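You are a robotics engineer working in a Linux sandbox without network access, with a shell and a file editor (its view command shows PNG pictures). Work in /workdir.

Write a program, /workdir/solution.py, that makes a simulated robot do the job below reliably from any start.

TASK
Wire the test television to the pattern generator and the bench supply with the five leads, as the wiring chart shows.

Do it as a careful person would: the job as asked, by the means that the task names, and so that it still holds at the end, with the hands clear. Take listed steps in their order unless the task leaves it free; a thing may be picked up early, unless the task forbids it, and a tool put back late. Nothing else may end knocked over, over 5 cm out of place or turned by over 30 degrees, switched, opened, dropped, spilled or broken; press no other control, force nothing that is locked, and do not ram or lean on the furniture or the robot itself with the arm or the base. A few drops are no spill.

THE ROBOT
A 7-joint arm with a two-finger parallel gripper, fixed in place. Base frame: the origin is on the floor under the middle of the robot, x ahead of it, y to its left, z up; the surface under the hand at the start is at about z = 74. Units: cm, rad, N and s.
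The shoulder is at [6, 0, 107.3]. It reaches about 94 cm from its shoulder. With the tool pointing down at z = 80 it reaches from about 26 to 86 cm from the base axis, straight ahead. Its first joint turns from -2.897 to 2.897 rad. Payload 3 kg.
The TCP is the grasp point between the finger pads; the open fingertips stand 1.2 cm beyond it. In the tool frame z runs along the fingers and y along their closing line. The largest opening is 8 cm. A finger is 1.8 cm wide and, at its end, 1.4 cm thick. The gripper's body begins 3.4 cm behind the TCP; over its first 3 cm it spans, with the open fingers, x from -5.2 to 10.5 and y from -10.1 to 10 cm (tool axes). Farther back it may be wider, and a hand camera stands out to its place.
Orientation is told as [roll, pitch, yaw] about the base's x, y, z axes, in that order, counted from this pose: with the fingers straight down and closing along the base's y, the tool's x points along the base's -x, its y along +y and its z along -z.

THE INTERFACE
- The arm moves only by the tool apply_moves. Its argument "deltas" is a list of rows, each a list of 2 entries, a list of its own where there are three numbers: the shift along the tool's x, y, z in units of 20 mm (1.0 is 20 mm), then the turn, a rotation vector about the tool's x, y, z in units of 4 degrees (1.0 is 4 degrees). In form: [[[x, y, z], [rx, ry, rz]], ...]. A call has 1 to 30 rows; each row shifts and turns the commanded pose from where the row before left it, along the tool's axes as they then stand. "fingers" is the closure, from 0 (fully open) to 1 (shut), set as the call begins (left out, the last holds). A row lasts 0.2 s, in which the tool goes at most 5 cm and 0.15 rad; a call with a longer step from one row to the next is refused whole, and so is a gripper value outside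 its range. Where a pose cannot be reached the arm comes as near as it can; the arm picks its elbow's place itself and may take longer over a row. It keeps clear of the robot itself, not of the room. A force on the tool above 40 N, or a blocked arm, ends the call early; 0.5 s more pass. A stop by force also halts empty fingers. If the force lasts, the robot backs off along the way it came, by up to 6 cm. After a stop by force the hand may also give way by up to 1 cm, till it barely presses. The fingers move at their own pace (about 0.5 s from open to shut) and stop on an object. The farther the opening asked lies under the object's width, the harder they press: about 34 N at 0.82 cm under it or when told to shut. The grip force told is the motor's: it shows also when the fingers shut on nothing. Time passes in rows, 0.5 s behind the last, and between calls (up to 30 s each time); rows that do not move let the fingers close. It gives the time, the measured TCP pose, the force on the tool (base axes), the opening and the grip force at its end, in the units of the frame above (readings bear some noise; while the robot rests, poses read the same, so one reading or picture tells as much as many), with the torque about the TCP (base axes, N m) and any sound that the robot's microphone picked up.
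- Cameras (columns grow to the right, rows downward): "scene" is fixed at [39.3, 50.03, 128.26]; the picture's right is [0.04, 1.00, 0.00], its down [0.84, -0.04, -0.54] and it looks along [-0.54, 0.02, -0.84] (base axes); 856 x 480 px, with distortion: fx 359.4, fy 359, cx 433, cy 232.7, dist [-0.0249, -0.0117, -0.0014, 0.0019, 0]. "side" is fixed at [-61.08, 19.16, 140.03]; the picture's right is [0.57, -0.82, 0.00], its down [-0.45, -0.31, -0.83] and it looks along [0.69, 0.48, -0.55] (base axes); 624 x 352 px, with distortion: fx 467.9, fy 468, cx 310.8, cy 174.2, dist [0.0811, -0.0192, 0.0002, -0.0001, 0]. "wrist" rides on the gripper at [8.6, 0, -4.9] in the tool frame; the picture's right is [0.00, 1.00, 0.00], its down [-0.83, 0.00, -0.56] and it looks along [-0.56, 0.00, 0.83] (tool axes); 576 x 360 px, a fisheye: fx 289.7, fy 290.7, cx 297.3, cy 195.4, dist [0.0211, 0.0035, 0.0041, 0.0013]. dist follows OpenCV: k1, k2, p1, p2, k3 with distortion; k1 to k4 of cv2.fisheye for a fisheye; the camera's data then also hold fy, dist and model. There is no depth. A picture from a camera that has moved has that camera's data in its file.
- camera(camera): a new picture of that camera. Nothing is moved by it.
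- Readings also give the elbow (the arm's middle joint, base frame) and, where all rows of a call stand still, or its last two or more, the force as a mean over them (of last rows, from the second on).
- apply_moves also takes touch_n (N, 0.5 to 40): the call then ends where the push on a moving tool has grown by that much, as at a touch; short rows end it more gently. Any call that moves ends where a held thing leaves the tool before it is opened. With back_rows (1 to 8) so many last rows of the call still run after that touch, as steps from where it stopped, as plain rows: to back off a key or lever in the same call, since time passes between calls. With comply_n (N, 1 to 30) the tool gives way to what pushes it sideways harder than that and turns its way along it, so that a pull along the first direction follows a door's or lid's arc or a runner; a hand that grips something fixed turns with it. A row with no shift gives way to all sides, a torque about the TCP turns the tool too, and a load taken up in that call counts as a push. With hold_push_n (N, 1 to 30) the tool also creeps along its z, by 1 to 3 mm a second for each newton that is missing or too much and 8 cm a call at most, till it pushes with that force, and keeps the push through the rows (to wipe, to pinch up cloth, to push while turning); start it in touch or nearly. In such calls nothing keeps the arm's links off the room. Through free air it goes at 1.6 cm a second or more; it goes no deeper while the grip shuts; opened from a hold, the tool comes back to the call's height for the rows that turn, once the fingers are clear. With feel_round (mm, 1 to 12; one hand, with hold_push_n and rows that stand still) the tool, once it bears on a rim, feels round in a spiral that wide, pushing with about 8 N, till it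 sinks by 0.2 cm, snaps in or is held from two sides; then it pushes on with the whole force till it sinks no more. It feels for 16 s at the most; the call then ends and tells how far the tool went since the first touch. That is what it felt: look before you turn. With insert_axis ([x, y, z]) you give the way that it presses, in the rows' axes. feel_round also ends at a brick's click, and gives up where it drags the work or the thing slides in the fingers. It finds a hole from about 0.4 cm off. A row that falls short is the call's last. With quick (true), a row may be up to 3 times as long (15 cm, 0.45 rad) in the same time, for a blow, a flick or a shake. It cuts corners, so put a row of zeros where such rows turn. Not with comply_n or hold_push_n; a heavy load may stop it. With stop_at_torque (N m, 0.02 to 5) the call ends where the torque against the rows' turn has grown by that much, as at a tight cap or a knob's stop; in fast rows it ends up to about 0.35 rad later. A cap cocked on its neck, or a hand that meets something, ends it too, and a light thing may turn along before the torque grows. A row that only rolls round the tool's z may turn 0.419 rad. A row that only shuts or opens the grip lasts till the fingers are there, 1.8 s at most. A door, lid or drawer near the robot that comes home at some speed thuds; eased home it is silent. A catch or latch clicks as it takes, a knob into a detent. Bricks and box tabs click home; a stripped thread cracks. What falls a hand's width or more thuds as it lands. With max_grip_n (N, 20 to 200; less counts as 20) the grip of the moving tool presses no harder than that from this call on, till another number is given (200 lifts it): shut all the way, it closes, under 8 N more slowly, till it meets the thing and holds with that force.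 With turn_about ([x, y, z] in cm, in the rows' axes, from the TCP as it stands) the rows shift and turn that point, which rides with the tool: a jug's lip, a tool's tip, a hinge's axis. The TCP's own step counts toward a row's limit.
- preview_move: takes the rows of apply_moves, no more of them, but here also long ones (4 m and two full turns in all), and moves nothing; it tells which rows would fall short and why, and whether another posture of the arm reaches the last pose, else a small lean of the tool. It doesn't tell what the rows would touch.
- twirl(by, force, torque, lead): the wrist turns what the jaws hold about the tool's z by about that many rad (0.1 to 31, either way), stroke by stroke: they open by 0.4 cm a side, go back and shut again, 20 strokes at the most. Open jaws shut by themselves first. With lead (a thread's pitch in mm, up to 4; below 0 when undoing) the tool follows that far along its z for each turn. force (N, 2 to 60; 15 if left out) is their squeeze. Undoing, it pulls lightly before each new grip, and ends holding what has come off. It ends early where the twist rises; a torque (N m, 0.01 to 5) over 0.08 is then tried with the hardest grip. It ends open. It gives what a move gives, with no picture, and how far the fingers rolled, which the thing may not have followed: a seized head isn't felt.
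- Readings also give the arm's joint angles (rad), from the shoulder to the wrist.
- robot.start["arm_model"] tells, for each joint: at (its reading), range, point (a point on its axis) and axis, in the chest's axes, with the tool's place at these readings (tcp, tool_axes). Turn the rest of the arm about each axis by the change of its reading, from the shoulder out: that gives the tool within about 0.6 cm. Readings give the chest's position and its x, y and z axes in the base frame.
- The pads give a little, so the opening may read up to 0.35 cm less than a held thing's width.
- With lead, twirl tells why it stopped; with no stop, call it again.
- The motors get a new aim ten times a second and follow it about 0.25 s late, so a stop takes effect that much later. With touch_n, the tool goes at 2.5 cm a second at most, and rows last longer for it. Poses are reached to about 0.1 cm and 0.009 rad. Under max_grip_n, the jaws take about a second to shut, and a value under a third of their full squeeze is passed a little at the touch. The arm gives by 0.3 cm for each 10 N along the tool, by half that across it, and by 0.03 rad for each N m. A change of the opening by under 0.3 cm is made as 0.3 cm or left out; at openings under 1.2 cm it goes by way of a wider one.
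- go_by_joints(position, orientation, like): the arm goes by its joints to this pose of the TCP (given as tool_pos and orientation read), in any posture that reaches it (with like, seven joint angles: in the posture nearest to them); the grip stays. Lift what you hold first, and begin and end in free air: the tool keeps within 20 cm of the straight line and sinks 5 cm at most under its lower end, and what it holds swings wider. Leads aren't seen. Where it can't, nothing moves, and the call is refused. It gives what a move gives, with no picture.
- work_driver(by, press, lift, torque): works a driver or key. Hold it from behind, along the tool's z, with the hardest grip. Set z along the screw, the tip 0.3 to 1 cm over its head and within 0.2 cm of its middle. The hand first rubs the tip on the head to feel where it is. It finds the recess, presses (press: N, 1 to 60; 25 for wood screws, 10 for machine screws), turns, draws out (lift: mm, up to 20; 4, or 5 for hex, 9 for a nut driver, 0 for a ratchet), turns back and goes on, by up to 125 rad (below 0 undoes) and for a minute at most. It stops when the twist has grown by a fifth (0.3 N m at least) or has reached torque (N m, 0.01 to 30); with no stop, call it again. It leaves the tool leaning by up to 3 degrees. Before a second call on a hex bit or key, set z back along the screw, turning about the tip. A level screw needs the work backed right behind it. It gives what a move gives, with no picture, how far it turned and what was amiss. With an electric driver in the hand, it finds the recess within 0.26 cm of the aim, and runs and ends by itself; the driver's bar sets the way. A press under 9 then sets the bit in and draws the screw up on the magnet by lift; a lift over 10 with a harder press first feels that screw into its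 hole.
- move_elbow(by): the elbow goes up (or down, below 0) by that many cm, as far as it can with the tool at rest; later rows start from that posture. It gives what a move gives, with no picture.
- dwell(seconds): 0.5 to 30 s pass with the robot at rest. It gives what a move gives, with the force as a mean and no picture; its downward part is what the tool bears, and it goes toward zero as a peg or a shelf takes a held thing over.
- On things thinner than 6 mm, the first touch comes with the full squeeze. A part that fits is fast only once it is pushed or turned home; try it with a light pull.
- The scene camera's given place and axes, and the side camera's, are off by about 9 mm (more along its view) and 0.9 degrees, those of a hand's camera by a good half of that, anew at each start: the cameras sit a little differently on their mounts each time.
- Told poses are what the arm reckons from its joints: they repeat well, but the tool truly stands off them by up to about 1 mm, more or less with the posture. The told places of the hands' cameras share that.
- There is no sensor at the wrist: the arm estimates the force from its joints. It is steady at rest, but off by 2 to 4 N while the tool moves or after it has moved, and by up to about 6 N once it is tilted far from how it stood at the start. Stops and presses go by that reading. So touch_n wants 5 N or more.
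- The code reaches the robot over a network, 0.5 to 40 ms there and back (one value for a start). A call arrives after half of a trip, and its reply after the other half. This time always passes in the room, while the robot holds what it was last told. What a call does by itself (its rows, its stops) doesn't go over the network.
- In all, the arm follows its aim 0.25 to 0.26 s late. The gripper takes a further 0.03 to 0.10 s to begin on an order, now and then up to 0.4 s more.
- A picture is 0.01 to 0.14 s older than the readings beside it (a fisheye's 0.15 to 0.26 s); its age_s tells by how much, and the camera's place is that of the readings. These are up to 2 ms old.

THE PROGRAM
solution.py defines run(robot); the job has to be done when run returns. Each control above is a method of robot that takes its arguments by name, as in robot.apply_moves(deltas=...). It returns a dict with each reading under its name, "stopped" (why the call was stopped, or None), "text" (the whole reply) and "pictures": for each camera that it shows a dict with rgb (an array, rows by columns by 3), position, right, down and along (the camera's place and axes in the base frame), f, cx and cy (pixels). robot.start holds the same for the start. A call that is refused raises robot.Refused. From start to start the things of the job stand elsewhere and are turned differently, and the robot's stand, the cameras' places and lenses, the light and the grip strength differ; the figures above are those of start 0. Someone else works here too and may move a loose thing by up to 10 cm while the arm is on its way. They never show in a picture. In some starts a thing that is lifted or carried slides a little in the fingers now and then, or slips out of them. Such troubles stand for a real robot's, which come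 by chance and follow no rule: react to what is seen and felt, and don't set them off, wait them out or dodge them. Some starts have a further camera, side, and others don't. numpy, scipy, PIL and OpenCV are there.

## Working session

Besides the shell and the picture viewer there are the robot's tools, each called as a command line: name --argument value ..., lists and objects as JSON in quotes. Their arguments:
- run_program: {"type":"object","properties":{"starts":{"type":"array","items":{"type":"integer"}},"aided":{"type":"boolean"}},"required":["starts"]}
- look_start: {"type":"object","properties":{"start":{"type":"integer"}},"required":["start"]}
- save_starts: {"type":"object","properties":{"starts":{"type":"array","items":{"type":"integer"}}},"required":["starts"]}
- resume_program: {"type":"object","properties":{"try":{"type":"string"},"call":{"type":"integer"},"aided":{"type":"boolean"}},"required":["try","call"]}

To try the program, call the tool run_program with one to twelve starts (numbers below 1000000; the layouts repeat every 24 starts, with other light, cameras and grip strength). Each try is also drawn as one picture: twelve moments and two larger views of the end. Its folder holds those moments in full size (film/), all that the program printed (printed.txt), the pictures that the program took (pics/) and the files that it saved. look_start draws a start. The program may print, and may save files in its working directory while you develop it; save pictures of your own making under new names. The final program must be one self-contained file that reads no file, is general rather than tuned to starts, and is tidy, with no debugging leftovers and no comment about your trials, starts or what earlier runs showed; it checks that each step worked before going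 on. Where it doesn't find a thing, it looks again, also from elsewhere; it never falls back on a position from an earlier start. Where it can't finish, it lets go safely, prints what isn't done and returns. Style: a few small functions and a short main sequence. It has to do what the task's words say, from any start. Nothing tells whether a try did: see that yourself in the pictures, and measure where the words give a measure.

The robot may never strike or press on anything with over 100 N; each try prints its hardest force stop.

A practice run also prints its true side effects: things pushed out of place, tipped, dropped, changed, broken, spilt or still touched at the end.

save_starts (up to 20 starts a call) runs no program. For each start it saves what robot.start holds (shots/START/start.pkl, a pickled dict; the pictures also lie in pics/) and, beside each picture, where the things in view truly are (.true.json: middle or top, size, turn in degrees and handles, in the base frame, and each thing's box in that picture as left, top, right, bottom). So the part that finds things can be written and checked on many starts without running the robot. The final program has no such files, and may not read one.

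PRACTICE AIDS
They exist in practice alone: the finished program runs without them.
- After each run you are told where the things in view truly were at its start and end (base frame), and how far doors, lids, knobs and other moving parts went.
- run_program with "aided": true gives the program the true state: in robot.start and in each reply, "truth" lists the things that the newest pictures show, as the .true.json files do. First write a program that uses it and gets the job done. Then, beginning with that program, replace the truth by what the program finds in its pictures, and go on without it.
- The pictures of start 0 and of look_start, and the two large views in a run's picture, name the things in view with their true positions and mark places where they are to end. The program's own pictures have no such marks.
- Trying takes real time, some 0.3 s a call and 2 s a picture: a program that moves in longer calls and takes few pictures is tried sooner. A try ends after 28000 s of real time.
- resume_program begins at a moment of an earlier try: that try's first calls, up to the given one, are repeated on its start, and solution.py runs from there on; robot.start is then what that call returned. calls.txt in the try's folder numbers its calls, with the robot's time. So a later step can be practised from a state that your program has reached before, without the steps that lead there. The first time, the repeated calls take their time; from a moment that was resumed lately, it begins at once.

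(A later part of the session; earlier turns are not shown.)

```bash
cd /workdir && cat dev/core.py
```

```text
from collections import namedtuple
from contextlib import suppress

import numpy as np
import cv2
from scipy import ndimage
from scipy.optimize import least_squares
from scipy.spatial.transform import Rotation

TABLE = 74.0
UP = np.array([0.0, 0.0, 1.0])
TOOL_DOWN = np.diag([-1.0, 1.0, -1.0])
PITCH = 3.7
RING = 0.95
SOCKET_Z = TABLE + 4.5
STILL = [[0, 0, 0], [0, 0, 0]]
FACING = -1j
SHOULDER = np.array([6.0, 0.0, 107.3])


def turn(rotvec):
    return Rotation.from_rotvec(rotvec).as_matrix()


def heading(yaw):
    return np.array([np.cos(yaw), np.sin(yaw), 0.0])


def unit(z):
    return z / abs(z)


def wrap(angle):
    return (angle + np.pi) % (2 * np.pi) - np.pi


def tool_axes(pose):
    return Rotation.from_euler("xyz", pose[3:]).as_matrix() @ TOOL_DOWN


def make_pose(pos, roll, pitch, yaw):
    """Six numbers, with the yaw counted the way the wrist can turn there."""
    middle = np.arctan2(pos[1], pos[0]) + np.pi / 4
    return np.r_[pos, roll, pitch, middle + wrap(yaw - middle)]


class View:
    """A picture of the hand camera with its place corrected by the mount error."""

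    def __init__(self, picture, mount, balance=None):
        self.picture = picture
        self.K = np.array([[picture["f"], 0, picture["cx"]], [0, picture["fy"], picture["cy"]], [0, 0, 1.0]])
        self.dist = np.array(picture["dist"], float)
        self.log = np.log(picture["rgb"].astype(np.float32) + 8)
        if balance is None:
            blueness = self.log[..., 2] - self.log[..., 0]
            mat = np.median(self.log[blueness > np.percentile(blueness, 70)], axis=0)
            balance = mat - mat.mean() - np.float32([-0.24, 0.04, 0.20])
        self.balance = balance
        self.log -= balance
        self.mounted(mount)

    def mounted(self, mount):
        told = np.array([self.picture[k] for k in ("right", "down", "along")], float)
        self.eye = self.picture["position"] + mount[:3] @ told
        self.axes = turn(mount[3:]) @ told
        return self

    def project(self, points):
        c = (np.asarray(points, float) - self.eye) @ self.axes.T
        r = np.hypot(c[..., 0], c[..., 1]) + 1e-9
        angle = np.arctan2(r, c[..., 2])
        scale = angle * np.polyval([*self.dist[::-1], 1], angle ** 2) / r
        return c[..., :2] * scale[..., None] * self.K.diagonal()[:2] + self.K[:2, 2]

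    def rays(self, pixels):
        flat = cv2.fisheye.undistortPoints(np.reshape(pixels, (-1, 1, 2)).astype(float), self.K, self.dist)[:, 0]
        rays = np.c_[flat, np.ones(len(flat))] @ self.axes
        return rays / np.linalg.norm(rays, axis=1, keepdims=True)

    def sees(self, points, margin=3):
        uv = self.project(points)
        return np.all((uv > margin) & (uv < np.array(self.log.shape[1::-1]) - 1 - margin), axis=-1)

    def sample(self, points, image=None):
        """Log colours at a two-dimensional array of points in space."""
        uv = self.project(points).astype(np.float32)
        return cv2.remap(self.log if image is None else image, uv, None, cv2.INTER_LINEAR, borderMode=cv2.BORDER_REPLICATE)


def grid(centre, across, down, width, height, step):
    a, b = np.meshgrid(np.arange(-width / 2, width / 2 + 1e-6, step), np.arange(-height / 2, height / 2 + 1e-6, step))
    return np.asarray(centre, float) + a[..., None] * across + b[..., None] * down


def blur(image, sigma):
    return cv2.GaussianBlur(image, (0, 0), sigma)


def peaks(score, size, least):
    return np.argwhere((score == ndimage.maximum_filter(score, size)) & (score > least))


class Arm:
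    """Moves to poses in the base frame and keeps track of the commanded pose."""

    def __init__(self, robot):
        self.robot = robot
        self.mount = np.zeros(6)
        self.balance = None
        self.heard = ""
        self.read(robot.start)
        self.aim = self.pose
        self.settled = True

    def read(self, reply):
        self.reply = reply
        self.pose = make_pose(reply["tool_pos"], *reply["orientation"])
        self.gap = reply["finger_gap"]
        self.heard += " ".join(line for line in reply["text"].splitlines() if line.startswith("heard"))

    def move(self, pose=None, step=3.0, rest=0, **options):
        """Goes straight to a pose; returns False if it did not get there."""
        pose = self.aim if pose is None else pose
        way = pose - self.aim
        path = np.linspace(self.aim, pose, int(max(np.linalg.norm(way[:3]) / step, np.linalg.norm(way[3:]) / 0.11)) + 2)
        rows = [[((b - a)[:3] @ tool_axes(a) / 2).tolist(),
                 (np.degrees(Rotation.from_matrix(tool_axes(a).T @ tool_axes(b)).as_rotvec()) / 4).tolist()]
                for a, b in zip(path, path[1:])] + [STILL] * rest
        for first in range(0, len(rows), 30):
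            self.read(self.robot.apply_moves(deltas=rows[first:first + 30], **options))
            if self.reply["stopped"]:
                break
        miss = self.pose - pose
        arrived = not self.reply["stopped"] and np.linalg.norm(miss[:3]) < 0.35 and np.linalg.norm(miss[3:]) < 0.03
        self.aim = pose if arrived else self.pose
        self.settled = arrived and rest > 0
        return arrived

    def shift(self, by, **options):
        return self.move(self.aim + np.r_[by, 0, 0, 0], **options)

    def settle_at(self, pose):
        """Goes to a pose, and once more if the readings show it off; returns False if it did not get there."""
        self.move(pose, step=1.5, rest=1)
        if not self.reply["stopped"] and np.linalg.norm((self.pose - pose)[:3]) > 0.15:
            note("  settle", (self.pose - pose)[:3])
            self.aim = self.pose
            self.move(pose, step=1.5, rest=1)
        return self.settled

    def straighten_elbow(self):
        if abs(self.reply["joint angles"][2]) > 0.6:
            self.read(self.robot.move_elbow(by=10))
            self.settled = False
            note("  elbow", self.reply["joint angles"], self.reply["stopped"], self.pose - self.aim)

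    def unwind(self):
        """Brings the arm back to its plain posture, with the tool where it is."""
        bearing = np.arctan2(self.pose[1], self.pose[0])
        like = [bearing, 0, 0, 2, 0, 1.1, bearing - self.pose[5]]
        with suppress(self.robot.Refused):
            self.read(self.robot.go_by_joints(position=self.reply["tool_pos"], orientation=self.reply["orientation"], like=like))
            self.aim, self.settled = self.pose, False
        note("  unwind", self.reply["joint angles"], self.reply["text"][:200])

    def look(self):
        """A picture of the hand camera, taken at rest because it lags behind the readings."""
        if not self.settled:
            self.move(rest=2)
        if np.linalg.norm((self.pose - self.aim)[:3]) > 0.2:
            self.aim = self.pose
        view = View(self.robot.camera(camera="wrist")["pictures"]["wrist"], self.mount, self.balance)
        view.fingertips = view.project(self.pose[:3] + tool_axes(self.pose) @ [1.1, 0, 1.3])[1]
        return view


def cord_heading(view):
    """Direction across the red and yellow cords, away from the robot, or None if none is in view."""
    points = grid([0, 0, TABLE + 0.3], heading(0), heading(np.pi / 2), 160, 160, 0.3)
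    log = blur(view.sample(points), 0.7)
    warm = log[..., 0] - log[..., 2]
    ground = ndimage.median_filter(warm, 11)
    labels, count = ndimage.label((warm > 0) & (ground < -0.2) & view.sees(points)
                                  & (np.linalg.norm(points[..., :2], axis=-1) < 80), np.ones((3, 3)))
    cords = [p for p in (points[labels == k + 1][:, :2] for k in range(count)) if np.ptp(p, axis=0).max() > 6]
    if not cords:
        return None
    across = np.linalg.eigh(sum(np.cov(p.T) * len(p) for p in cords))[1][:, 0]
    across *= np.sign(across @ np.vstack(cords).mean(0))
    return np.arctan2(across[1], across[0])


def find_triples(view, yaw):
    """The white rings that stand between a yellow and a red one: generator first, then television."""
    ahead, left = heading(yaw), heading(yaw + np.pi / 2)
    points = grid(75 * ahead - 10 * left + SOCKET_Z * UP, left, ahead, 110, 50, 0.2)
    r, g, b = np.moveaxis(view.sample(points), -1, 0)
    yellow, red, white = [(blur(m, 2.5) - blur(m, 8)) * view.sees(points) for m in (g - b, r - g, np.minimum(r, b))]
    triples = []
    for y in peaks(yellow, 9, 0.12):
        for q in peaks(red, 9, 0.12):
            span = points[tuple(y)] - points[tuple(q)]
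            line = ndimage.map_coordinates(white, np.linspace(y, q, 5).T, order=1)
            score = min(yellow[tuple(y)], red[tuple(q)], line[2] - max(line[1], line[3]))
            if abs(np.linalg.norm(span) - 2 * PITCH) < 0.9 and span @ left > 1.6 * PITCH and score > 0.12:
                triples.append((score, points[tuple(q)] + span / 2, span / np.linalg.norm(span)))
    pairs = [(a[0] + b[0], a[1], b[1]) for a in triples for b in triples
             if 18 < (a[1] - b[1]) @ a[2] < 45 and all(np.linalg.norm(np.cross(a[1] - b[1], t[2])) < 4 for t in (a, b))]
    return max(pairs, key=lambda p: p[0])[1:] if pairs else None


def measure_ring(view, centre, left, reach):
    """Pixel of the middle of the socket ring within reach of centre, or None."""
    step = 0.05
    points = grid(centre, -left, -UP, 2 * reach + 3, 2 * reach + 3, step)
    patch = blur(view.sample(points), 1.5)
    a, b = np.meshgrid(*[np.arange(-23, 24) * step] * 2)
    r = np.hypot(a, b) + 1e-9
    band = np.exp(-0.5 * ((r - RING) / 0.06) ** 2)
    drop = sum(cv2.filter2D(np.gradient(patch, step, axis=axis), -1, -band / band.sum() * c / r) for axis, c in ((1, a), (0, b)))
    drop = np.maximum(drop, 0)
    score = np.linalg.norm(drop, axis=-1) * (np.linalg.norm(points - centre, axis=-1) < reach)
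    best = np.unravel_index(score.argmax(), score.shape)
    angles, radii = np.linspace(0, 2 * np.pi, 48, endpoint=False), np.arange(0.7, 1.3, 0.01)
    rim = np.outer(np.cos(angles), left) + np.outer(np.sin(angles), UP)
    spokes = points[best] + radii[:, None] * rim[:, None]
    if score[best] < 0.6 or not view.sees(spokes).all():
        return None
    slope = ndimage.gaussian_filter1d(np.exp(view.sample(spokes)) @ drop[best], 4, axis=1, order=1)
    edge = rim * radii[slope.argmin(1), None]
    fit = least_squares(lambda x: np.linalg.norm(edge - x[0] * left - x[1] * UP, axis=1) - x[2], [0, 0, RING],
                        loss="cauchy", f_scale=0.03)
    if np.mean(np.abs(fit.fun) < 0.06) < 0.8:
        return None
    return view.project(points[best] + fit.x[0] * left + fit.x[1] * UP)


RINGS = {"supply": (0, 1), "generator": (2, 1, 0, -1), "television": (4, 1, 0, -1, -2)}


class Bench:
    """The row of panels. A place is a complex number: cm to the left along them, plus 1j per cm in front of them."""

    def __init__(self, origins, yaw):
        self.origins, self.yaw = origins, yaw
        self.ahead, self.left = heading(yaw), heading(yaw + np.pi / 2)
        self.origin = origins["generator"] * [1, 1, 0] + TABLE * UP
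        self.wall = self.mouth(("television", 0)).real - 22

    def socket(self, box, number):
        return self.origins[box] + number * PITCH * self.left

    def mouth(self, socket):
        return self.place(self.socket(*socket))

    def spot(self, place, height):
        return (self.origin + np.multiply.outer(np.real(place), self.left)
                - np.multiply.outer(np.imag(place), self.ahead) + np.multiply.outer(height, UP))

    def place(self, point):
        return (point - self.origin) @ (self.left - 1j * self.ahead)

    def pose(self, place, height, way=FACING, tilt=0.0, roll=0.0):
        """The hand pointing along way, with the fingertips swung forward by tilt."""
        return make_pose(self.spot(place, height), roll, -tilt, self.yaw + np.angle(way / FACING))


def calibrate(views, bench):
    """Fits the places of the boxes and the camera's mount error to the rings seen in several views."""
    def unpack(x):
        for view in views:
            view.mounted(x[:6])
        return Bench(dict(zip(RINGS, x[7:].reshape(3, 3))), x[6])

    def misfit(x):
        fitted = unpack(x)
        pixels = [view.project(fitted.socket(*ring)) - pixel for view, ring, pixel in seen]
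        return np.r_[np.ravel(pixels), (x - first) * weights]

    x = first = np.r_[np.zeros(6), bench.yaw, np.ravel([bench.origins[box] for box in RINGS])]
    weights = np.r_[[0.5] * 3, [30] * 3, [0.1] * 10]
    for reach in (1.6, 0.6):
        bench, seen = unpack(x), []
        for view in views:
            for ring in [(box, number) for box in RINGS for number in RINGS[box]]:
                ray = bench.socket(*ring) - view.eye
                if np.linalg.norm(ray) < min(30, 2 * ray @ bench.ahead) and view.sees(bench.socket(*ring)):
                    pixel = measure_ring(view, bench.socket(*ring), bench.left, reach)
                    if pixel is not None:
                        seen.append((view, ring, pixel))
        if any(len({id(view) for view, ring, _ in seen if ring[0] == box}) < 2 for box in RINGS):
            return None
        fit = least_squares(misfit, x, loss="soft_l1", f_scale=0.5)
        x = fit.x
    error = np.median(np.abs(fit.fun[:2 * len(seen)]))
    note("calib", len(seen), round(error, 2), x[:3], np.degrees(x[3:7]))
    return (unpack(x), x[:6]) if error < 0.8 else None


def find_bench(arm):
    """Looks round from a safe height till the generator and the television are in view."""
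    bearing = np.arctan2(arm.pose[1], arm.pose[0])
    first = cord_heading(View(arm.robot.start["pictures"]["wrist"], arm.mount))
    for offset in (0.0, 0.3, -0.3, 0.8, -0.8, 1.3, -1.3, 1.9, -1.9):
        yaw = (bearing if first is None else first) + offset
        arm.move(make_pose(46 * heading(yaw - 0.2) + (TABLE + 30) * UP, 0, -0.25, yaw), rest=1, fingers=0.0)
        view = arm.look()
        found = find_triples(view, yaw)
        if found:
            arm.balance = view.balance
            generator, television = found
            left = (generator - television) / np.linalg.norm(generator - television)
            origins = {"supply": generator + 5 * PITCH * left, "generator": generator, "television": television}
            return Bench(origins, np.arctan2(-left[0], left[1]))
    return None


SURVEY = [(17, 6, 14, 0, 25, 0), (12, 8, 15, 35, 5, 0), (4, 6, 14, 0, 25, 20), (0, 6, 13, -35, 20, 0),
          (-10, 8, 16, 0, 10, -20), (-20, 6, 13, 30, 25, 0), (-24, 5, 12, 0, 25, 0), (-29, 7, 14, -35, 5, 0)]


def survey(arm):
    for attempt in range(3):
        bench = find_bench(arm)
        if bench is None:
            return None
        views = []
        arm.move(bench.pose(15 + 12j, 22, tilt=0.25))
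        for s, d, h, *angles in SURVEY:
            yaw, tilt, roll = np.radians(angles)
            arm.move(bench.pose(complex(s, d + attempt), h + attempt, FACING * np.exp(1j * yaw), tilt, roll), rest=1)
            views.append(arm.look())
        arm.shift(8 * UP - 8 * bench.ahead)
        result = calibrate(views, bench)
        if result:
            bench, arm.mount = result
            return bench
    return None
```

```bash
cd /workdir && cat dev/see.py dev/plan.py
```

```text
LEADS = ("blue", "black", "yellow", "white", "red")
WIDTH = {"blue": 1.3, "black": 2.1, "yellow": 1.3, "white": 1.3, "red": 1.3}
PIN = {"blue": 1.0, "black": 0.9, "yellow": 1.4, "white": 1.4, "red": 1.4}
RADIUS = 0.65
STEP = 0.1
Plug = namedtuple("Plug", "lead place way height cord score slant")


def patch(a0, a1, b0, b1, step=0.2):
    """Points that fill a rectangle, as complex numbers."""
    a, b = (np.linspace(lo, hi, int((hi - lo) / step + 1.5)) for lo, hi in ((a0, a1), (b0, b1)))
    return np.add.outer(a, 1j * b).ravel()


def colour_maps(log):
    """For each lead, how much every pixel of a top view has its colour rather than the mat's (0 to 1)."""
    small = cv2.resize(log, None, fx=STEP / 0.4, fy=STEP / 0.4, interpolation=cv2.INTER_AREA)
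    ground = cv2.medianBlur(np.uint8(np.clip(small * 45, 0, 255)), 19).astype(np.float32) / 45 + 0.011
    r, g, b = np.moveaxis(log - cv2.resize(blur(ground, 1.5), log.shape[1::-1]), -1, 0)
    yellow = np.minimum((g - b - 0.25) / 0.6, (r - b) / 1.0)
    red = (r - g - 0.4 - 0.5 * np.maximum(g - b, 0)) / 0.6
    dull = 1 - np.clip(blur(np.clip(np.maximum(red, yellow), 0, 1), 1) * 4, 0, 1)
    dark = np.minimum((-g - 0.15) / 0.4, (blur(r - b, 1.5) + 0.08) / 0.13)
    grey = np.minimum((r - b - 0.1) / 0.25, (-b - 0.05) / 0.2)
    maps = {"yellow": yellow, "red": red,
            "blue": np.minimum((b - g - 0.06) / 0.25, (b - r - 0.08) / 0.35),
            "white": np.minimum((np.exp(b) - 0.95) / 0.35, (np.exp(r) - 1.15) / 0.9) * dull,
            "black": np.maximum(dark, grey) * dull}
    return {lead: np.clip(m, 0, 1) for lead, m in maps.items()}


def silhouette(lead, places, slant):
    """How a plug that points along +1 covers these places when seen with the given slant per cm of height."""
    up = np.linspace(-RADIUS, RADIUS, 9)[:, None]
    z = places + slant * up
    radial = np.hypot(z.imag, up)
    body = np.maximum(abs(z.real) - 1.5, abs(z.imag) - WIDTH[lead] / 2 if lead == "black" else radial - RADIUS)
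    tail = np.maximum(z.real, radial - np.interp(z.real, [-2.6, -2.4, -1.5], [0.22, 0.36, 0.45]))
    return np.clip(0.5 - np.minimum(body, tail).min(0) / 0.3, 0, 1)


def likeness(colour, model):
    """How well a colour map suits a silhouette (1 at the best); a faint map counts for less."""
    return np.corrcoef(colour + 1e-6 * model, model)[0, 1] * min(1, colour @ model / (model @ model) / 0.6)


def outline(plug, places, margin):
    """Which of the places a plug covers, from its pin to the start of its cord."""
    z = (places - plug.place) / plug.way
    return (abs(z.imag) < WIDTH[plug.lead] / 2 + margin) & (z.real > -2.3 - margin) & (z.real < 1.5 + PIN[plug.lead] + margin)


class TopView:
    """A camera view laid flat on a level plane at the given height."""

    def __init__(self, bench, view, corner, size, height=RADIUS):
        self.places = corner + np.arange(0, size.real, STEP) + 1j * np.arange(0, size.imag, STEP)[:, None]
        self.height = height
        points = bench.spot(self.places, height)
        self.slant = (bench.place(view.eye) - self.places) / (view.eye[2] - TABLE - height)
        self.seen = view.sees(points) & (view.project(points)[..., 1] < view.fingertips)
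        log = view.sample(points)
        log[~self.seen] = np.median(log[self.seen], axis=0)
        self.colours = {lead: m * self.seen for lead, m in colour_maps(log).items()}
        bright = sum(m for lead, m in self.colours.items() if lead != "black")
        self.hidden = {lead: np.clip(2 * (bright - m * (lead != "black")) + ~self.seen, 0, 1) for lead, m in self.colours.items()}

    def at(self, image, places):
        pixel = (np.asarray(places) - self.places[0, 0]) / STEP
        return ndimage.map_coordinates(image, [pixel.imag, pixel.real], order=1)

    def trace(self, lead, place, way, length):
        """Follows a cord in steps of 1 cm; gives its points and how plain each is."""
        bends = np.linspace(-0.6, 0.6, 25)
        points, plain = [], []
        for _ in range(length):
            ways = way * np.exp(1j * bends)
            ahead = place + np.outer(ways, np.linspace(0.4, 2.6, 12))
            seen = np.maximum(self.at(self.colours[lead], ahead), 0.25 * self.at(self.hidden[lead], ahead)).mean(1)
            best = np.argmax(seen - 0.25 * bends ** 2)
            way = ways[best]
            place += way
            across = 1j * way * np.linspace(-0.5, 0.5, 11)
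            weights = self.at(self.colours[lead], place + across)
            place += weights @ across / (weights.sum() + 0.5)
            points.append(place)
            plain.append(seen[best])
        return np.array(points), np.array(plain)

    def fit(self, lead, place, way):
        """The pose near the given one in which a plug's silhouette suits the colour best, and how well."""
        window = patch(-3.6, 2.7, -2.1, 2.1, 0.15)
        window = window[(window.real < 1.6) | (abs(window.imag) > WIDTH[lead] / 2)]
        model = silhouette(lead, window, self.at(self.slant, [place])[0] / way)
        shown = self.at(self.hidden[lead], place + way * window) < 0.5
        share = model[shown].sum() / model.sum()
        if share < 0.4:
            return place, way, 0.0
        window, model = window[shown], model[shown]

        def pose(x):
            return place + way * complex(*x[:2]), way * np.exp(1j * x[2])

        def misfit(x):
            centre, axis = pose(x)
            return self.at(self.colours[lead], centre + axis * window) - x[3] * model

        fit = least_squares(misfit, [0, 0, 0, 0.9], max_nfev=15, ftol=1e-3)
        return *pose(fit.x), likeness(fit.fun + fit.x[3] * model, model) * (0.8 + 0.2 * share)

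    def plugs(self, lead):
        """All that looks like a plug of this lead with a cord behind it."""
        ways = np.exp(1j * np.arange(24) * np.pi / 12)
        for peak in peaks(blur(self.colours[lead], 5), 15, 0.42):
            middle = self.places[tuple(peak)]
            tail = self.at(self.colours[lead] + 0.3 * self.hidden[lead], middle - np.outer(ways, patch(1.2, 3.6, -0.2, 0.2))).mean(1)
            for way in ways[(tail >= np.roll(tail, 1)) & (tail > np.roll(tail, -1)) & (tail > 0.2)]:
                place, way, score = self.fit(lead, *self.fit(lead, middle, way)[:2])
                cord, plain = self.trace(lead, place - 2.3 * way, -way, 40)
                score -= 0.6 * max(0, 0.35 - np.median(plain[:7]))
                if score > 0.7:
                    yield Plug(lead, place, way, self.height, cord, score, self.at(self.slant, [place])[0])


class Mat:
    """What lies in front of the boxes, seen from above from several places."""

    def __init__(self, bench, views):
        self.tops = [TopView(bench, view, bench.wall + 0.5 + 0.4j, 88 + 44j) for view in views]
        self.places, self.at = self.tops[0].places, self.tops[0].at
        steepest = np.argmin([abs(top.slant) + 9 * ~top.seen for top in self.tops], axis=0)
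        self.colours = {lead: np.choose(steepest, [top.colours[lead] for top in self.tops]) for lead in LEADS}
        self.things = np.float32(sum(self.colours.values()) > 0.45)

    def plugs(self, lead):
        """The plugs of a lead, the plainest first; where two views show one, they also give its height."""
        found = sorted((p for top in self.tops for p in top.plugs(lead)), key=lambda p: 0.15 * abs(p.slant) - p.score)
        plugs = []
        while found:
            plug = found.pop(0)
            for other in found:
                if abs(plug.slant - other.slant) > 0.4 and abs(plug.way - other.way) < 0.4:
                    rise = (other.place - plug.place) / (plug.slant - other.slant)
                    if abs(rise.imag) < 0.5 and -0.5 < rise.real < 4:
                        found = [p for p in found if abs(p.place - other.place) > 2]
                        rise = rise.real * (rise.real > 0.8)
                        plug = plug._replace(place=plug.place + plug.slant * rise, height=plug.height + rise)
                        break
            plugs.append(plug)
            found = [p for p in found if abs(p.place - plug.place) > 2.5]
        return plugs


def plug_in_socket(bench, views, lead, home):
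    """How far the plug in a socket stands out beyond its home, or None if there is none."""
    view, height = min(views, key=lambda v: abs(bench.place(v.eye) - home)), SOCKET_Z - TABLE
    strip = np.arange(-9, 9, STEP) + 1j * np.arange(0, 3.6, STEP)[:, None]
    log = blur(view.sample(bench.spot(home + strip, height)), 0.7)
    tint, near = log @ ([-0.5, -1, 1.5] if lead == "blue" else [1, 0, -1]), abs(strip.real) < 1.8
    tint = (tint - np.median(tint, axis=1, keepdims=True))[near]
    tint = tint if lead == "blue" else abs(tint)
    colour = np.clip(tint / max(0.25, 0.9 * np.percentile(tint, 90)), 0, 1)
    slant = (bench.place(view.eye) - home) / (view.eye[2] - TABLE - height)
    score, out = max((likeness(colour, silhouette(lead, strip[near] / FACING + out, slant / FACING)), out)
                     for out in np.arange(-0.6, 1.5, 0.04))
    note("   likeness", lead, score, out)
    return out + 0.2 * (lead == "black") if score > 0.5 else None


CHART = {"blue": (("supply", 0), ("television", 4)),
         "black": (("generator", 3), ("television", 2)),
         "yellow": (("generator", 1), ("television", 1)),
         "white": (("generator", 0), ("television", 0)),
         "red": (("generator", -1), ("television", -1))}
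GRIP_TILT = 0.17
OVER_AXIS = 1.12
ANCHOR = 21
Grip = namedtuple("Grip", "place height way tilt opening")
Step = namedtuple("Step", "cost action plug grip")
NO_STEP = Step(0, None, None, None)

# The hand's outline: (forward, above the grasp point, half width) of its body, camera, fingertips and front box.
EDGES = [(1.8, 3.4, 10.1), (-1.8, 3.4, 10.1), (3.2, 5.5, 10.1), (-3.2, 5.5, 10.1), (-7.7, 5.2, 2), (-9.7, 4, 2),
         (0.9, -1.1, 1.4), (-0.9, -1.1, 1.4), *((forward, 4.43, 2.2) for forward in np.linspace(3.4, 5.2, 10))]
HULL = np.array([(forward, y, above) for forward, above, half in EDGES for y in np.linspace(-half, half, int(half) + 3)])

# How far aside and askew the open fingers may stand from a plug; they draw it in and straighten it as they shut.
OFFSETS = [(0.58 * k, 0) for k in range(-5, 6)] + [(0, skew) for skew in (0.25, -0.25, 0.45, -0.45)]

# How the hand rakes: (way, tilt, height, how far its lowest edge trails, where its back comes low, extra cost).
RAKES = ((FACING, 0.35, 1.5, 0.43, 10.5, 0), (-FACING, -0.7, 1.54, -0.09, 6.8, 2.5))


def cheapest(steps):
    return min(steps, key=lambda step: step.cost, default=None)


class Plan:
    """Weighs what can be done next with the loose plugs as they lie."""

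    def __init__(self, bench, mat, empty, tried):
        self.bench, self.mat, self.empty, self.tried = bench, mat, empty, tried
        self.filled = [bench.mouth(s) for lead in CHART for s in CHART[lead] if s not in empty[lead]]
        found = {lead: [p for p in mat.plugs(lead) if not self.is_in(p)] for lead in CHART}
        self.plugs = [plug for lead in CHART for plug in found[lead][:len(empty[lead])]]
        self.miscounted = {lead for lead in CHART if sum(p.score > 0.83 for p in found[lead]) != len(empty[lead])}

    def is_in(self, plug):
        raised = plug.place + plug.slant * (SOCKET_Z - TABLE - plug.height)
        return abs(plug.way - FACING) < 0.5 and any(abs(raised - mouth - 2j) < 1.8 for mouth in self.filled)

    def fits(self, grip, also=()):
        """Whether the arm reaches a grip with the hand clear of the boxes, the wall and the plugs that are in."""
        pose = self.bench.pose(*grip[:4])
        bearing = np.arctan2(pose[1], pose[0])
        wrist = pose[:3] - 20.7 * tool_axes(pose)[:, 2] - 8.8 * heading(bearing) - SHOULDER
        if not (29 < np.linalg.norm(wrist) < 70 and abs(pose[5] - bearing - np.pi / 4) < 2.72 + 0.35 * abs(grip.tilt)):
            return False
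        side = (HULL[:, 0] + 1j * HULL[:, 2]) * np.exp(1j * grip.tilt)
        places = grip.place + grip.way * (side.real + 1j * HULL[:, 1])
        s, d = places.real, places.imag
        top = np.where(d < 0.25, np.where(s < self.bench.mouth(("television", 5)).real, 7.1, 10.2), 0.0)
        top[s > self.bench.mouth(("supply", 3.8)).real] += 3
        for mouth in [*self.filled, *also]:
            top = np.maximum(top, (abs(s - mouth.real) < 1.8) * np.interp(d, [5, 6, 9, 12], [5.5, 4.8, 4.5, 0]))
        return bool(np.all((grip.height + side.imag > top) & (s > self.bench.wall + 0.5)))

    def socket_for(self, plug):
        sockets = self.empty[plug.lead]
        mate = [p.place for p in self.plugs if p.lead == plug.lead and p is not plug] + [plug.cord[ANCHOR]]
        return sockets[0] if plug.place.real > mate[0].real else sockets[-1]

    def side(self, plug):
        """+1 for the left end of a lead, -1 for the right one."""
        return -1 if self.socket_for(plug)[0] == "television" else 1

    def swung(self, plug, grip, place, way):
        """Where a grip goes when its plug is laid elsewhere; None if the wrist would wind a loop into the cord."""
        spin = way / plug.way
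        target = grip._replace(place=place + (grip.place - plug.place) * spin, way=grip.way * spin)
        turned = self.bench.pose(*target[:4])[5] - self.bench.pose(*grip[:4])[5]
        wanted = np.angle(way * self.side(plug)) - np.angle(plug.way * self.side(plug))
        return target if abs(turned - wanted) < 1 else None

    def around(self, plug):
        """Maps of all things but this plug, and of those among them that stand higher than a cord."""
        places = self.mat.places
        tall = cv2.morphologyEx(self.mat.things, cv2.MORPH_OPEN, cv2.getStructuringElement(cv2.MORPH_ELLIPSE, (11, 11)))
        for other in self.plugs:
            tall[outline(other, places, 0.0)] = 1
        for mouth in self.filled:
            tall[(abs(places.real - mouth.real) < 1.5) & (places.imag < 10)] = 1
        keep = ~outline(plug, places, 0.35)
        return np.maximum(self.mat.things, tall) * keep, tall * keep

    def area(self, image, place, way, *box):
        return self.mat.at(image, place + way * patch(*box)).sum() * 0.04

    def drag(self, plug, other):
        """How much another loose plug would be dragged along because its cord touches this plug or lies on its cord."""
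        if other.lead == plug.lead or abs(other.place - plug.place) > 30:
            return 0
        half = WIDTH[plug.lead] / 2 + 0.7
        if self.area(np.float32(self.mat.colours[other.lead] > 0.7), plug.place, plug.way, -2.3, 1.2, -half, half) > 0.15:
            return 7
        path = np.linspace(plug.cord[:ANCHOR], plug.cord[1:ANCHOR + 1], 6, endpoint=False).T.ravel()
        under = (self.mat.at(self.mat.colours[other.lead], path) > 0.7) & (abs(path - other.place) < 22)
        return 7 * (1 - under.argmax() / len(path)) * (under.sum() > 1)

    def burden(self, plug):
        """How much other leads lie on a plug and its cord."""
        others = np.float32(sum(self.mat.colours[lead] > 0.7 for lead in LEADS if lead != plug.lead))
        on_plug = self.area(others, plug.place, plug.way, -2.4, 1.3 + PIN[plug.lead], -0.3, 0.3)
        return min(4, 10 * on_plug) + sum(self.drag(plug, other) for other in self.plugs)

    def stretches(self, plug, count):
        """Number, place and direction of the points of a plug's cord that are plain to see."""
        plain = self.mat.at(self.mat.colours[plug.lead], plug.cord) > 0.35
        return [(k, plug.cord[k], unit(plug.cord[k - 1] - plug.cord[k + 1])) for k in range(1, count) if plain[k]]

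    def holds(self, plug, low, tall):
        """The ways to take a plug by its body, with the fingertips above any cords that lie beside it."""
        for aside, skew in OFFSETS:
            opening = min(8, WIDTH[plug.lead] + 0.9 + 2 * abs(aside) + 3 * abs(skew))
            axis = plug.way * np.exp(1j * skew)
            for along in (-0.3, 0, -0.8):
                place, half = plug.place + plug.way * complex(along, aside), opening / 2 + 1.55
                cords, things = (self.area(image, place, axis, -1, 1.3, -half, half) for image in (low, tall))
                cost = 0.4 * abs(aside) + 5 * abs(skew) + 0.8 * abs(along + 0.3) + 8 * things + 0.7 * cords
                height = plug.height + OVER_AXIS - 0.15 * (cords < 0.05)
                for way, tilt in ((axis, GRIP_TILT), (axis, 0), (-axis, 0)):
                    grip = Grip(place, height - 0.12 * (tilt == 0), way, tilt, opening)
                    if self.fits(grip):
                        yield cost + 0.2 * (tilt == 0), grip

    def pinches(self, plug, low):
        """The ways to take a plug by its cord, where nothing else lies."""
        for k, point, along in self.stretches(plug, 12):
            mess = sum(self.area(low, point, along * sign, -1.2, 1.2, 0.6, 2.3) for sign in (1, -1))
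            for way, tilt in ((along, 0), (-along, 0), (along, 0.26), (-along, 0.26)):
                grip = Grip(point, 1.33 + 0.7 * tilt, way, tilt, 1.4)
                if self.fits(grip):
                    yield 2 + 0.25 * k + tilt + 25 * mess, grip

    def hooks(self, plug):
        """Where the shut fingers can come down behind a cord or its plug, each with a cost and the room left."""
        edges = [(0.2 * k, point) for k, point, along in self.stretches(plug, 38) if abs(along.real) > 0.6 and point.imag < 12]
        if abs(plug.way.real) > 0.6:
            rim = (WIDTH[plug.lead] / 2 + abs(plug.way.imag)) / abs(plug.way.real) - 0.4
            edges += [(2.5 + along, plug.place + along * plug.way - 1j * rim) for along in (-0.4, 0.5, 1.4)]
        for cost, point in edges:
            for way, tilt, height, trail, back, extra in RAKES:
                grips = [(behind, Grip(point - 1j * (behind + trail), height, way, tilt, 0)) for behind in (0.85, 0.6, 0.37)]
                behind, grip = next((pair for pair in grips if self.fits(pair[1])), (0, None))
                if grip:
                    yield cost + extra + 3 * (0.85 - behind), grip, (point - grip.place).imag, back
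                if behind > 0.8:
                    break

    def rakes(self, plug, low, tall):
        """The ways to draw a plug away from the boxes with hooked fingers; the opening stands for the stroke."""
        for cost, grip, room, back in self.hooks(plug) if plug.place.imag < 9.7 else ():
            cost += 2.4 * self.area(tall, grip.place, 1, -1.6, 1.6, -1.4, 0.8)
            cost += 0.6 * self.area(tall, grip.place, 1, -2.2, 2.2, back - 0.7, back + 0.7)
            for stroke in {max(1.5, goal - plug.place.imag) for goal in (8.8, 11.2)}:
                landing = 1.5 * min(3, self.area(tall, plug.place, 1, -3, 3, 0, stroke + 3.5)) + 0.8 * (plug.place.imag + stroke < 11)
                mess = 0.6 * self.area(tall + 0.7 * low, grip.place, 1, -1.5, 1.5, room + 0.6, stroke + 1.5)
                yield cost + landing + mess, grip._replace(opening=stroke + room - 0.6)

    def partings(self, plug, tall):
        """The ways to rake a plug that was hard to take away from what leaves no room for a finger beside it."""
        half = WIDTH[plug.lead] / 2
        for pull in (1j * plug.way, -1j * plug.way) if self.tries("plug_in", plug) + self.tries("lay_free", plug) else ():
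            if self.area(tall, plug.place, -pull, half, half + 1.6, -1.3, 1.3) > 0.3:
                for way, tilt, height, trail, _, extra in RAKES:
                    grip = Grip(plug.place - pull * (half + 0.2 + trail), height, way * pull / 1j, tilt, 4)
                    if self.fits(grip) and self.fits(grip._replace(place=grip.place + 4 * pull)):
                        yield 1 + extra - pull.imag + 2 * self.area(tall, plug.place, pull, half, 6, -2, 2), grip

    def tries(self, action, plug):
        return self.tried.count((action, self.socket_for(plug)))

    def best(self, action, plug, grips):
        """The step with the cheapest of the grips, or None; chance varies a step that keeps being tried."""
        chance, spread = np.random.default_rng(len(self.tried)), 2 * max(0, self.tries(action, plug) - 2)
        return cheapest(Step(cost + spread * chance.random(), action, plug, grip) for cost, grip in grips)

    def options(self, plug):
        """The best way to plug in, to move and to rake a plug, each a step or None."""
        low, tall = self.around(plug)
        holds, burden = list(self.holds(plug, low, tall)), self.burden(plug)
        mouth = self.bench.mouth(self.socket_for(plug))
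        wiring = [(cost + burden + 3 * (plug.height > 1), grip) for cost, grip in holds
                  if grip.tilt and self.swung(plug, grip, mouth + 8j, FACING)]
        moving = [(cost + burden + 6 * (self.swung(plug, grip, mouth + 22j, self.side(plug)) is None), grip)
                  for cost, grip in [*holds, *self.pinches(plug, low)]]
        return (self.best("plug_in", plug, wiring), self.best("lay_free", plug, moving),
                self.best("rake", plug, [*self.rakes(plug, low, tall), *self.partings(plug, tall)]))

    def covers(self, socket, places):
        """Which places the cord from a socket would come to lie over."""
        aside = (places - self.bench.mouth(socket)).real * (-1 if socket[0] == "television" else 1)
        return (-8 < aside) & (aside < 3) & (places.imag < 21)

    def harm(self, plug, other, wiring):
        """How much harder it gets to take another plug, by its own best wiring step, once this one is in."""
        socket = self.socket_for(plug)
        mouth = self.bench.mouth(socket)
        blocked = not self.fits(wiring.grip, [mouth]) if wiring else abs(other.place - mouth) < 16
        return 0 if other is plug else 25 if blocked else 15 * self.covers(socket, other.place)

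    def choose(self):
        """The most promising next step, or None; steps that were tried before count for less."""
        def dearer(step, by):
            count = self.tries(step.action, step.plug)
            return step._replace(cost=step.cost + by + {"plug_in": 2.5, "rake": 0.7 * count, "lay_free": 4 * count}[step.action] * count)

        options = [(plug, *self.options(plug)) for plug in self.plugs]
        deep = any(not wiring and (moving or raking) for _, wiring, moving, raking in options)
        cramped = [plug for plug, wiring, moving, raking in options if (wiring or raking or moving or NO_STEP).cost > 2.5]
        steps = [dearer(wiring, 25 * deep + 0.03 * abs(self.bench.mouth(self.socket_for(plug)) + 10)
                        + sum(self.harm(plug, p, w) for p, w, _, _ in options)) for plug, wiring, _, _ in options if wiring]
        first = cheapest(steps)
        for plug, wiring, moving, raking in options:
            harmed = first and self.harm(first.plug, plug, wiring)
            if raking and (harmed or not wiring or wiring.cost > 1.5):
                steps.append(dearer(raking, 1))
            if moving:
                in_the_way = not wiring or any(self.drag(p, plug) or abs((p.place - plug.place).real) < 6
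                                               and -3 < (plug.place - p.place).imag < 10 for p in cramped)
                steps.append(dearer(moving, 4 if in_the_way else 7 if harmed else 45))
        note("  options", " ".join(f"{a[:4]}-{p.lead[:3]}{p.place.real:.0f}:{c:.1f}" for c, a, p, g in sorted(steps, key=lambda s: s[0])[:8]))
        return cheapest(steps)

    def free_spot(self, plug, grip):
        """The grip moved to where its plug lies flat and free, out of the way, and without a pull on its cord."""
        low, tall = self.around(plug)
        for point in plug.cord[:12]:
            low[abs(self.mat.places - point) < 0.8] = 0
        side, own = self.side(plug), self.socket_for(plug)
        places = patch(self.bench.wall + 8, 27, 13, 40, 1.0)
        slew = np.angle((places - plug.cord[ANCHOR]) * side)
        ways = side * np.exp(1j * np.clip(slew, -0.6, 0.6))
        cost = 0.15 * abs(places - plug.place) + 6 * (abs(places - plug.place) < 3) + 12 * np.maximum(0, abs(slew) - 0.6)
        cost += 0.6 * np.maximum(0, 20 - abs(places - plug.cord[ANCHOR]))
        for image, room, stretch in ((tall, 4, [-2, 0, 2.5]), (low, 1.5, [-2, 0, 2.5]), (low, 0.7, np.arange(-7, -2, 0.7))):
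            free = ndimage.distance_transform_edt(image == 0) * STEP
            cost += 3 * np.maximum(0, room - self.mat.at(free, places[:, None] + np.outer(ways, stretch)).min(1))
        cord = np.linspace(places, plug.cord[ANCHOR], 20)
        for other in self.plugs:
            if other.lead != plug.lead:
                cost += 1.5 * np.maximum(0, 4 - abs(cord - other.place).min(0))
                cost += 3 * (other.place.imag < 11) * (abs((places - other.place).real) < 7) * (places.imag < 17)
        cost += 9 * np.any([self.covers(s, places - 1.5j) | (abs(places - self.bench.mouth(s) - 12j) < 7)
                            for lead in CHART for s in CHART[lead] if s != own], axis=0)
        for socket in set(CHART[plug.lead]) - set(self.empty[plug.lead]):
            cost += 3 * np.maximum(0, abs(places - self.bench.mouth(socket) - 7j) - 39)
        for k in np.argsort(cost)[:400]:
            target = self.swung(plug, grip, places[k], ways[k])
            if target and self.fits(target) and self.fits(Grip(places[k], RADIUS + OVER_AXIS, ways[k], GRIP_TILT, 0)):
                return target._replace(height=min(target.height, RADIUS + OVER_AXIS))
        return grip._replace(place=complex(np.clip(grip.place.real, -30, 18), 22))
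```

```bash
cd /workdir && cat runs/030_start110/notes.txt | cut -c1-220; grep -n -A40 "^52 \|^59 \|^60 " runs/028_start110/notes.txt | cut -c1-200 | head -120
```

```text
t 625.5 blu(-14,29)0.99 bla(-26,13)0.97 yel(-21,20)0.99 whi(-35,20)0.99 red(-31,25)0.99 
  options plug-blu-14:0.2 lay_-whi-35:4.0 lay_-bla-26:7.5 lay_-yel-21:11.4 plug-bla-26:18.8 plug-yel-21:22.8 plug-red-31:26.1 plug-whi-35:40.5
2 PLUG_IN blue (-13.5+29j) grip (-0.3+0j) 1.77 0.17 2.2
  close (0.09+0.31j) -6.65 0.78
  TRUTH above tcp 8.52 F [1. 0. 1.] gap 2.17 ff 0.1 ('h', 1.2, 'tilt', 66, 'yaw', 131.0)
  TRUTH down tcp 2.15 F [-0.  0.  1.] gap 2.17 ff 0.0 ('h', 1.2, 'tilt', 66, 'yaw', 131.0)
  TRUTH light tcp 2.14 F [-0.  1.  1.] gap 1.27 ff 3.6 ('h', 1.2, 'tilt', 67, 'yaw', 135.0)
  TRUTH half tcp 1.8 F [0. 2. 4.] gap 1.27 ff 3.6 ('h', 1.0, 'tilt', 74, 'yaw', 142.0)
  TRUTH pressed tcp 1.37 F [-1.  1.  7.] gap 1.27 ff 3.9 ('h', 0.9, 'tilt', 81, 'yaw', 148.0)
  TRUTH shut tcp 1.37 F [-1.  2.  7.] gap 1.18 ff 33.5 ('h', 0.9, 'tilt', 81, 'yaw', 148.0)
  carried (-12.3+8.8j) 8.59 F [1 1 1] gap 1.18 
  pre (-12.3+3.3j) 5.4 F [0 2 2] gap 1.18 
  TRUTH pre tcp 5.4 F [0. 2. 2.] gap 1.18 ff 33.5 ('h', 4.8, 'tilt', 84, 'yaw', -96.0)
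  feel (-12.3+2.5j) 5.35 F [-9  6 -2] gap 1.18 
  short (-0.06+0.72j)
  rock 0.08
  feel (-12.3+2.3j) 5.18 F [1 1 1] gap 1.18 row 5: it sank and bears again, or is held from two sides; 
  short (-0.08+0.55j)
  more (-12.3+2j) 5.11 F [1 1 0] gap 1.18 row 12: F changed by as much as was ask heard: snap
  short (-0.05+0.22j)
  TRUTH post tcp 5.11 F [1. 1. 0.] gap 1.18 ff 33.3 ('h', 4.6, 'tilt', 88, 'yaw', -91.0)
125:52 PLUG_IN blue (-15+29.5j) grip (-0.3+0j) 1.77 0.17 2.95
126-  close (0.04+0.08j) -2.19 0.98
127-  down (-15+29.2j) 1.81 F [0 1 1] gap 2.98 
128-  shut (-15+29.2j) 1.81 F [0 0 1] gap 1.15 
129-  carried (-12.2+8.9j) 8.54 F [1 1 0] gap 1.15 
130-  pre (-12.3+3.3j) 5.76 F [2 2 0] gap 1.15 
131-  feel (-12.2+2.5j) 5.86 F [1 0 0] gap 1.15 row 5: it sank and bears again, or is held from two sides; 
132-  short (-0+0.59j)
133-  more (-12.2+2.4j) 5.86 F [-4  1  3] gap 1.15 row 9: F changed by as much as was aske
134-  short (-0.01+0.58j)
135-  rock 0.08
136-  feel (-12.3+2.6j) 5.43 F [-8  1  0] gap 1.15 
137-  short (-0.03+0.7j)
138-  rock -0.08
139-  feel (-12.2+2.4j) 5.9 F [0 1 1] gap 1.15 row 5: it sank and bears again, or is held from two sides; 
140-  short (-0+0.56j)
141-  more (-12.3+2.4j) 5.92 F [-5  2  4] gap 1.15 row 9: F changed by as much as was aske
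142-  short (-0.02+0.54j)
143-  rock 0.16
144-  feel (-12.1+2.7j) 5.22 F [0 1 0] gap 1.15 row 5: it sank and bears again, or is held from two sides; 
145-  short (0.12+0.83j)
146-  rock 0.25
147-  feel (-12.4+2.8j) 5.03 F [-3  2  2] gap 1.15 row 5: it sank and bears again, or is held from two sides; 
148-  short (-0.13+0.97j)
149-  rock 0.33
150-  feel (-12.1+3j) 4.69 F [-4  2  0] gap 1.15 row 5: it sank and bears again, or is held from two sides; 
151-  short (0.12+1.11j)
152-  unwind [-0.461, -0.208, 0.044, 2.334, 0.012, 1.011, -0.428] clock: 568.0
153-tool_pos: [49.4, -19.13, 106.02]
154-orientation: [-0.002, -0.003, 0.003]
155-force: [2.1, -0.8, 0.1]
156-wrist_torque: [0.17, 0.32, 0.26]
157-finger_gap: 8.0
158-finger_force: 0.1
159-joint angles: [-0.461, -0.
160-t 573.4 blu(-13,29)0.99 bla(-25,14)0.97 bla(20,30)0.98 yel(-21,20)0.99 whi(-35,20)0.99 red(-31,25)0.99 
161-  options plug-bla20:3.3 plug-blu-13:4.6 lay_-bla-25:7.3 lay_-whi-35:8.1 lay_-bla20:10.6 lay_-yel-21:11.6 plug-bla-25:18.6 plug-red-31:26.1
162-56 PLUG_IN black (20+30.4j) grip (-0.3-0j) 1.62 0.17 3.0
163-  close (-0.28+0.07j) 0.62 0.96
164-  down (19.7+30.3j) 1.69 F [0 0 0] gap 3.01 
165-  shut (19.7+30.3j) 1.69 F [0 0 0] gap 2.01 
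--
175:60 PLUG_IN blue (-13.5+29j) grip (-0.3+0j) 1.77 0.17 2.2
176-  close (0.15+0.27j) -6.87 0.79
177-  down (-13.2+28.8j) 1.67 F [1 1 2] gap 2.17 
178-  shut (-13.2+28.8j) 1.67 F [1 1 2] gap 1.21 
179-  carried (-12.1+8.9j) 8.43 F [1 1 1] gap 1.21 
180-  pre (-12.2+3.4j) 5.57 F [ 0  2 -1] gap 1.21 
181-  feel (-12.1+2.8j) 6.11 F [-4  1  4] gap 1.21 row 5: it sank and bears again, or is held from two sides; 
182-  short (0.13+0.88j)
183-  rock 0.08
184-  feel (-12.3+2.9j) 5.95 F [-2  2  2] gap 1.21 row 5: it sank and bears again, or is held from two sides; 
185-  short (-0.02+0.97j)
186-  rock -0.08
187-  feel (-12+2.7j) 6.63 F [ -3 -12  -7] gap 1.21 
188-  short (0.27+0.73j)
189-  rock 0.16
190-  feel (-11.2+3j) 6.31 F [-8  1  0] gap 1.21 
191-  short (1.01+1.08j)
192-  rock 0.25
193-  feel (-11.2+3.2j) 6.29 F [-6  2 -1] gap 1.21 
194-  short (1.07+1.23j)
195-  rock 0.33
196-  feel (-11.3+3.2j) 6.37 F [-8  4  0] gap 1.21 
197-  short (0.91+1.29j)
198-  elbow [0.113, 0.469, -0.75, 1.506, 0.091, 1.595, -0.646] None [-0.07  0.23  0.   -0.   -0.    0.  ]
199-  resync [-0.07  0.23  0.01]
200-t 762.0 blu(-16,27)0.99 bla(-27,13)0.98 yel(-21,20)0.99 whi(-35,20)0.99 red(-31,25)0.99 
201-  options plug-blu-16:5.1 plug-yel-21:7.7 lay_-whi-35:8.0 lay_-blu-16:8.0 lay_-yel-21:11.3 plug-bla-27:16.3 plug-red-31:25.7 plug-whi-35:40.5
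202-64 PLUG_IN blue (-16.2+27.1j) grip (-0.3+0j) 1.62 0.17 2.2
203-  close (0.02+0.06j) -3.87 0.88
204-  down (-16+26.8j) 1.58 F [1 1 0] gap 2.17 
205-  shut (-16+26.8j) 1.57 F [1 1 0] gap 1.21 
206-  carried (-12.2+8.9j) 8.5 F [0 0 1] gap 1.21 
207-  pre (-12.2+3.4j) 5.56 F [1 1 1] gap 1.21 
208-  feel (-12.4+2.5j) 6.09 F [-8 -1  0] gap 1.21 
209-  short (-0.14+0.6j)
210-  more (-12.4+2.4j) 6.22 F [-5  0  3] gap 1.21 row 12: F changed by as much as was ask
211-  short (-0.15+0.51j)
212-  rock 0.08
213-  feel (-12.2+2.5j) 6.1 F [ 0  2 -1] gap 1.21 row 5: it sank and bears again, or is held from two sides; 
214-  short (0.04+0.61j)
215-  more (-12.2+2.5j) 6.1 F [-4  3  5] gap 1.21 row 9: F changed by as much as was aske
```

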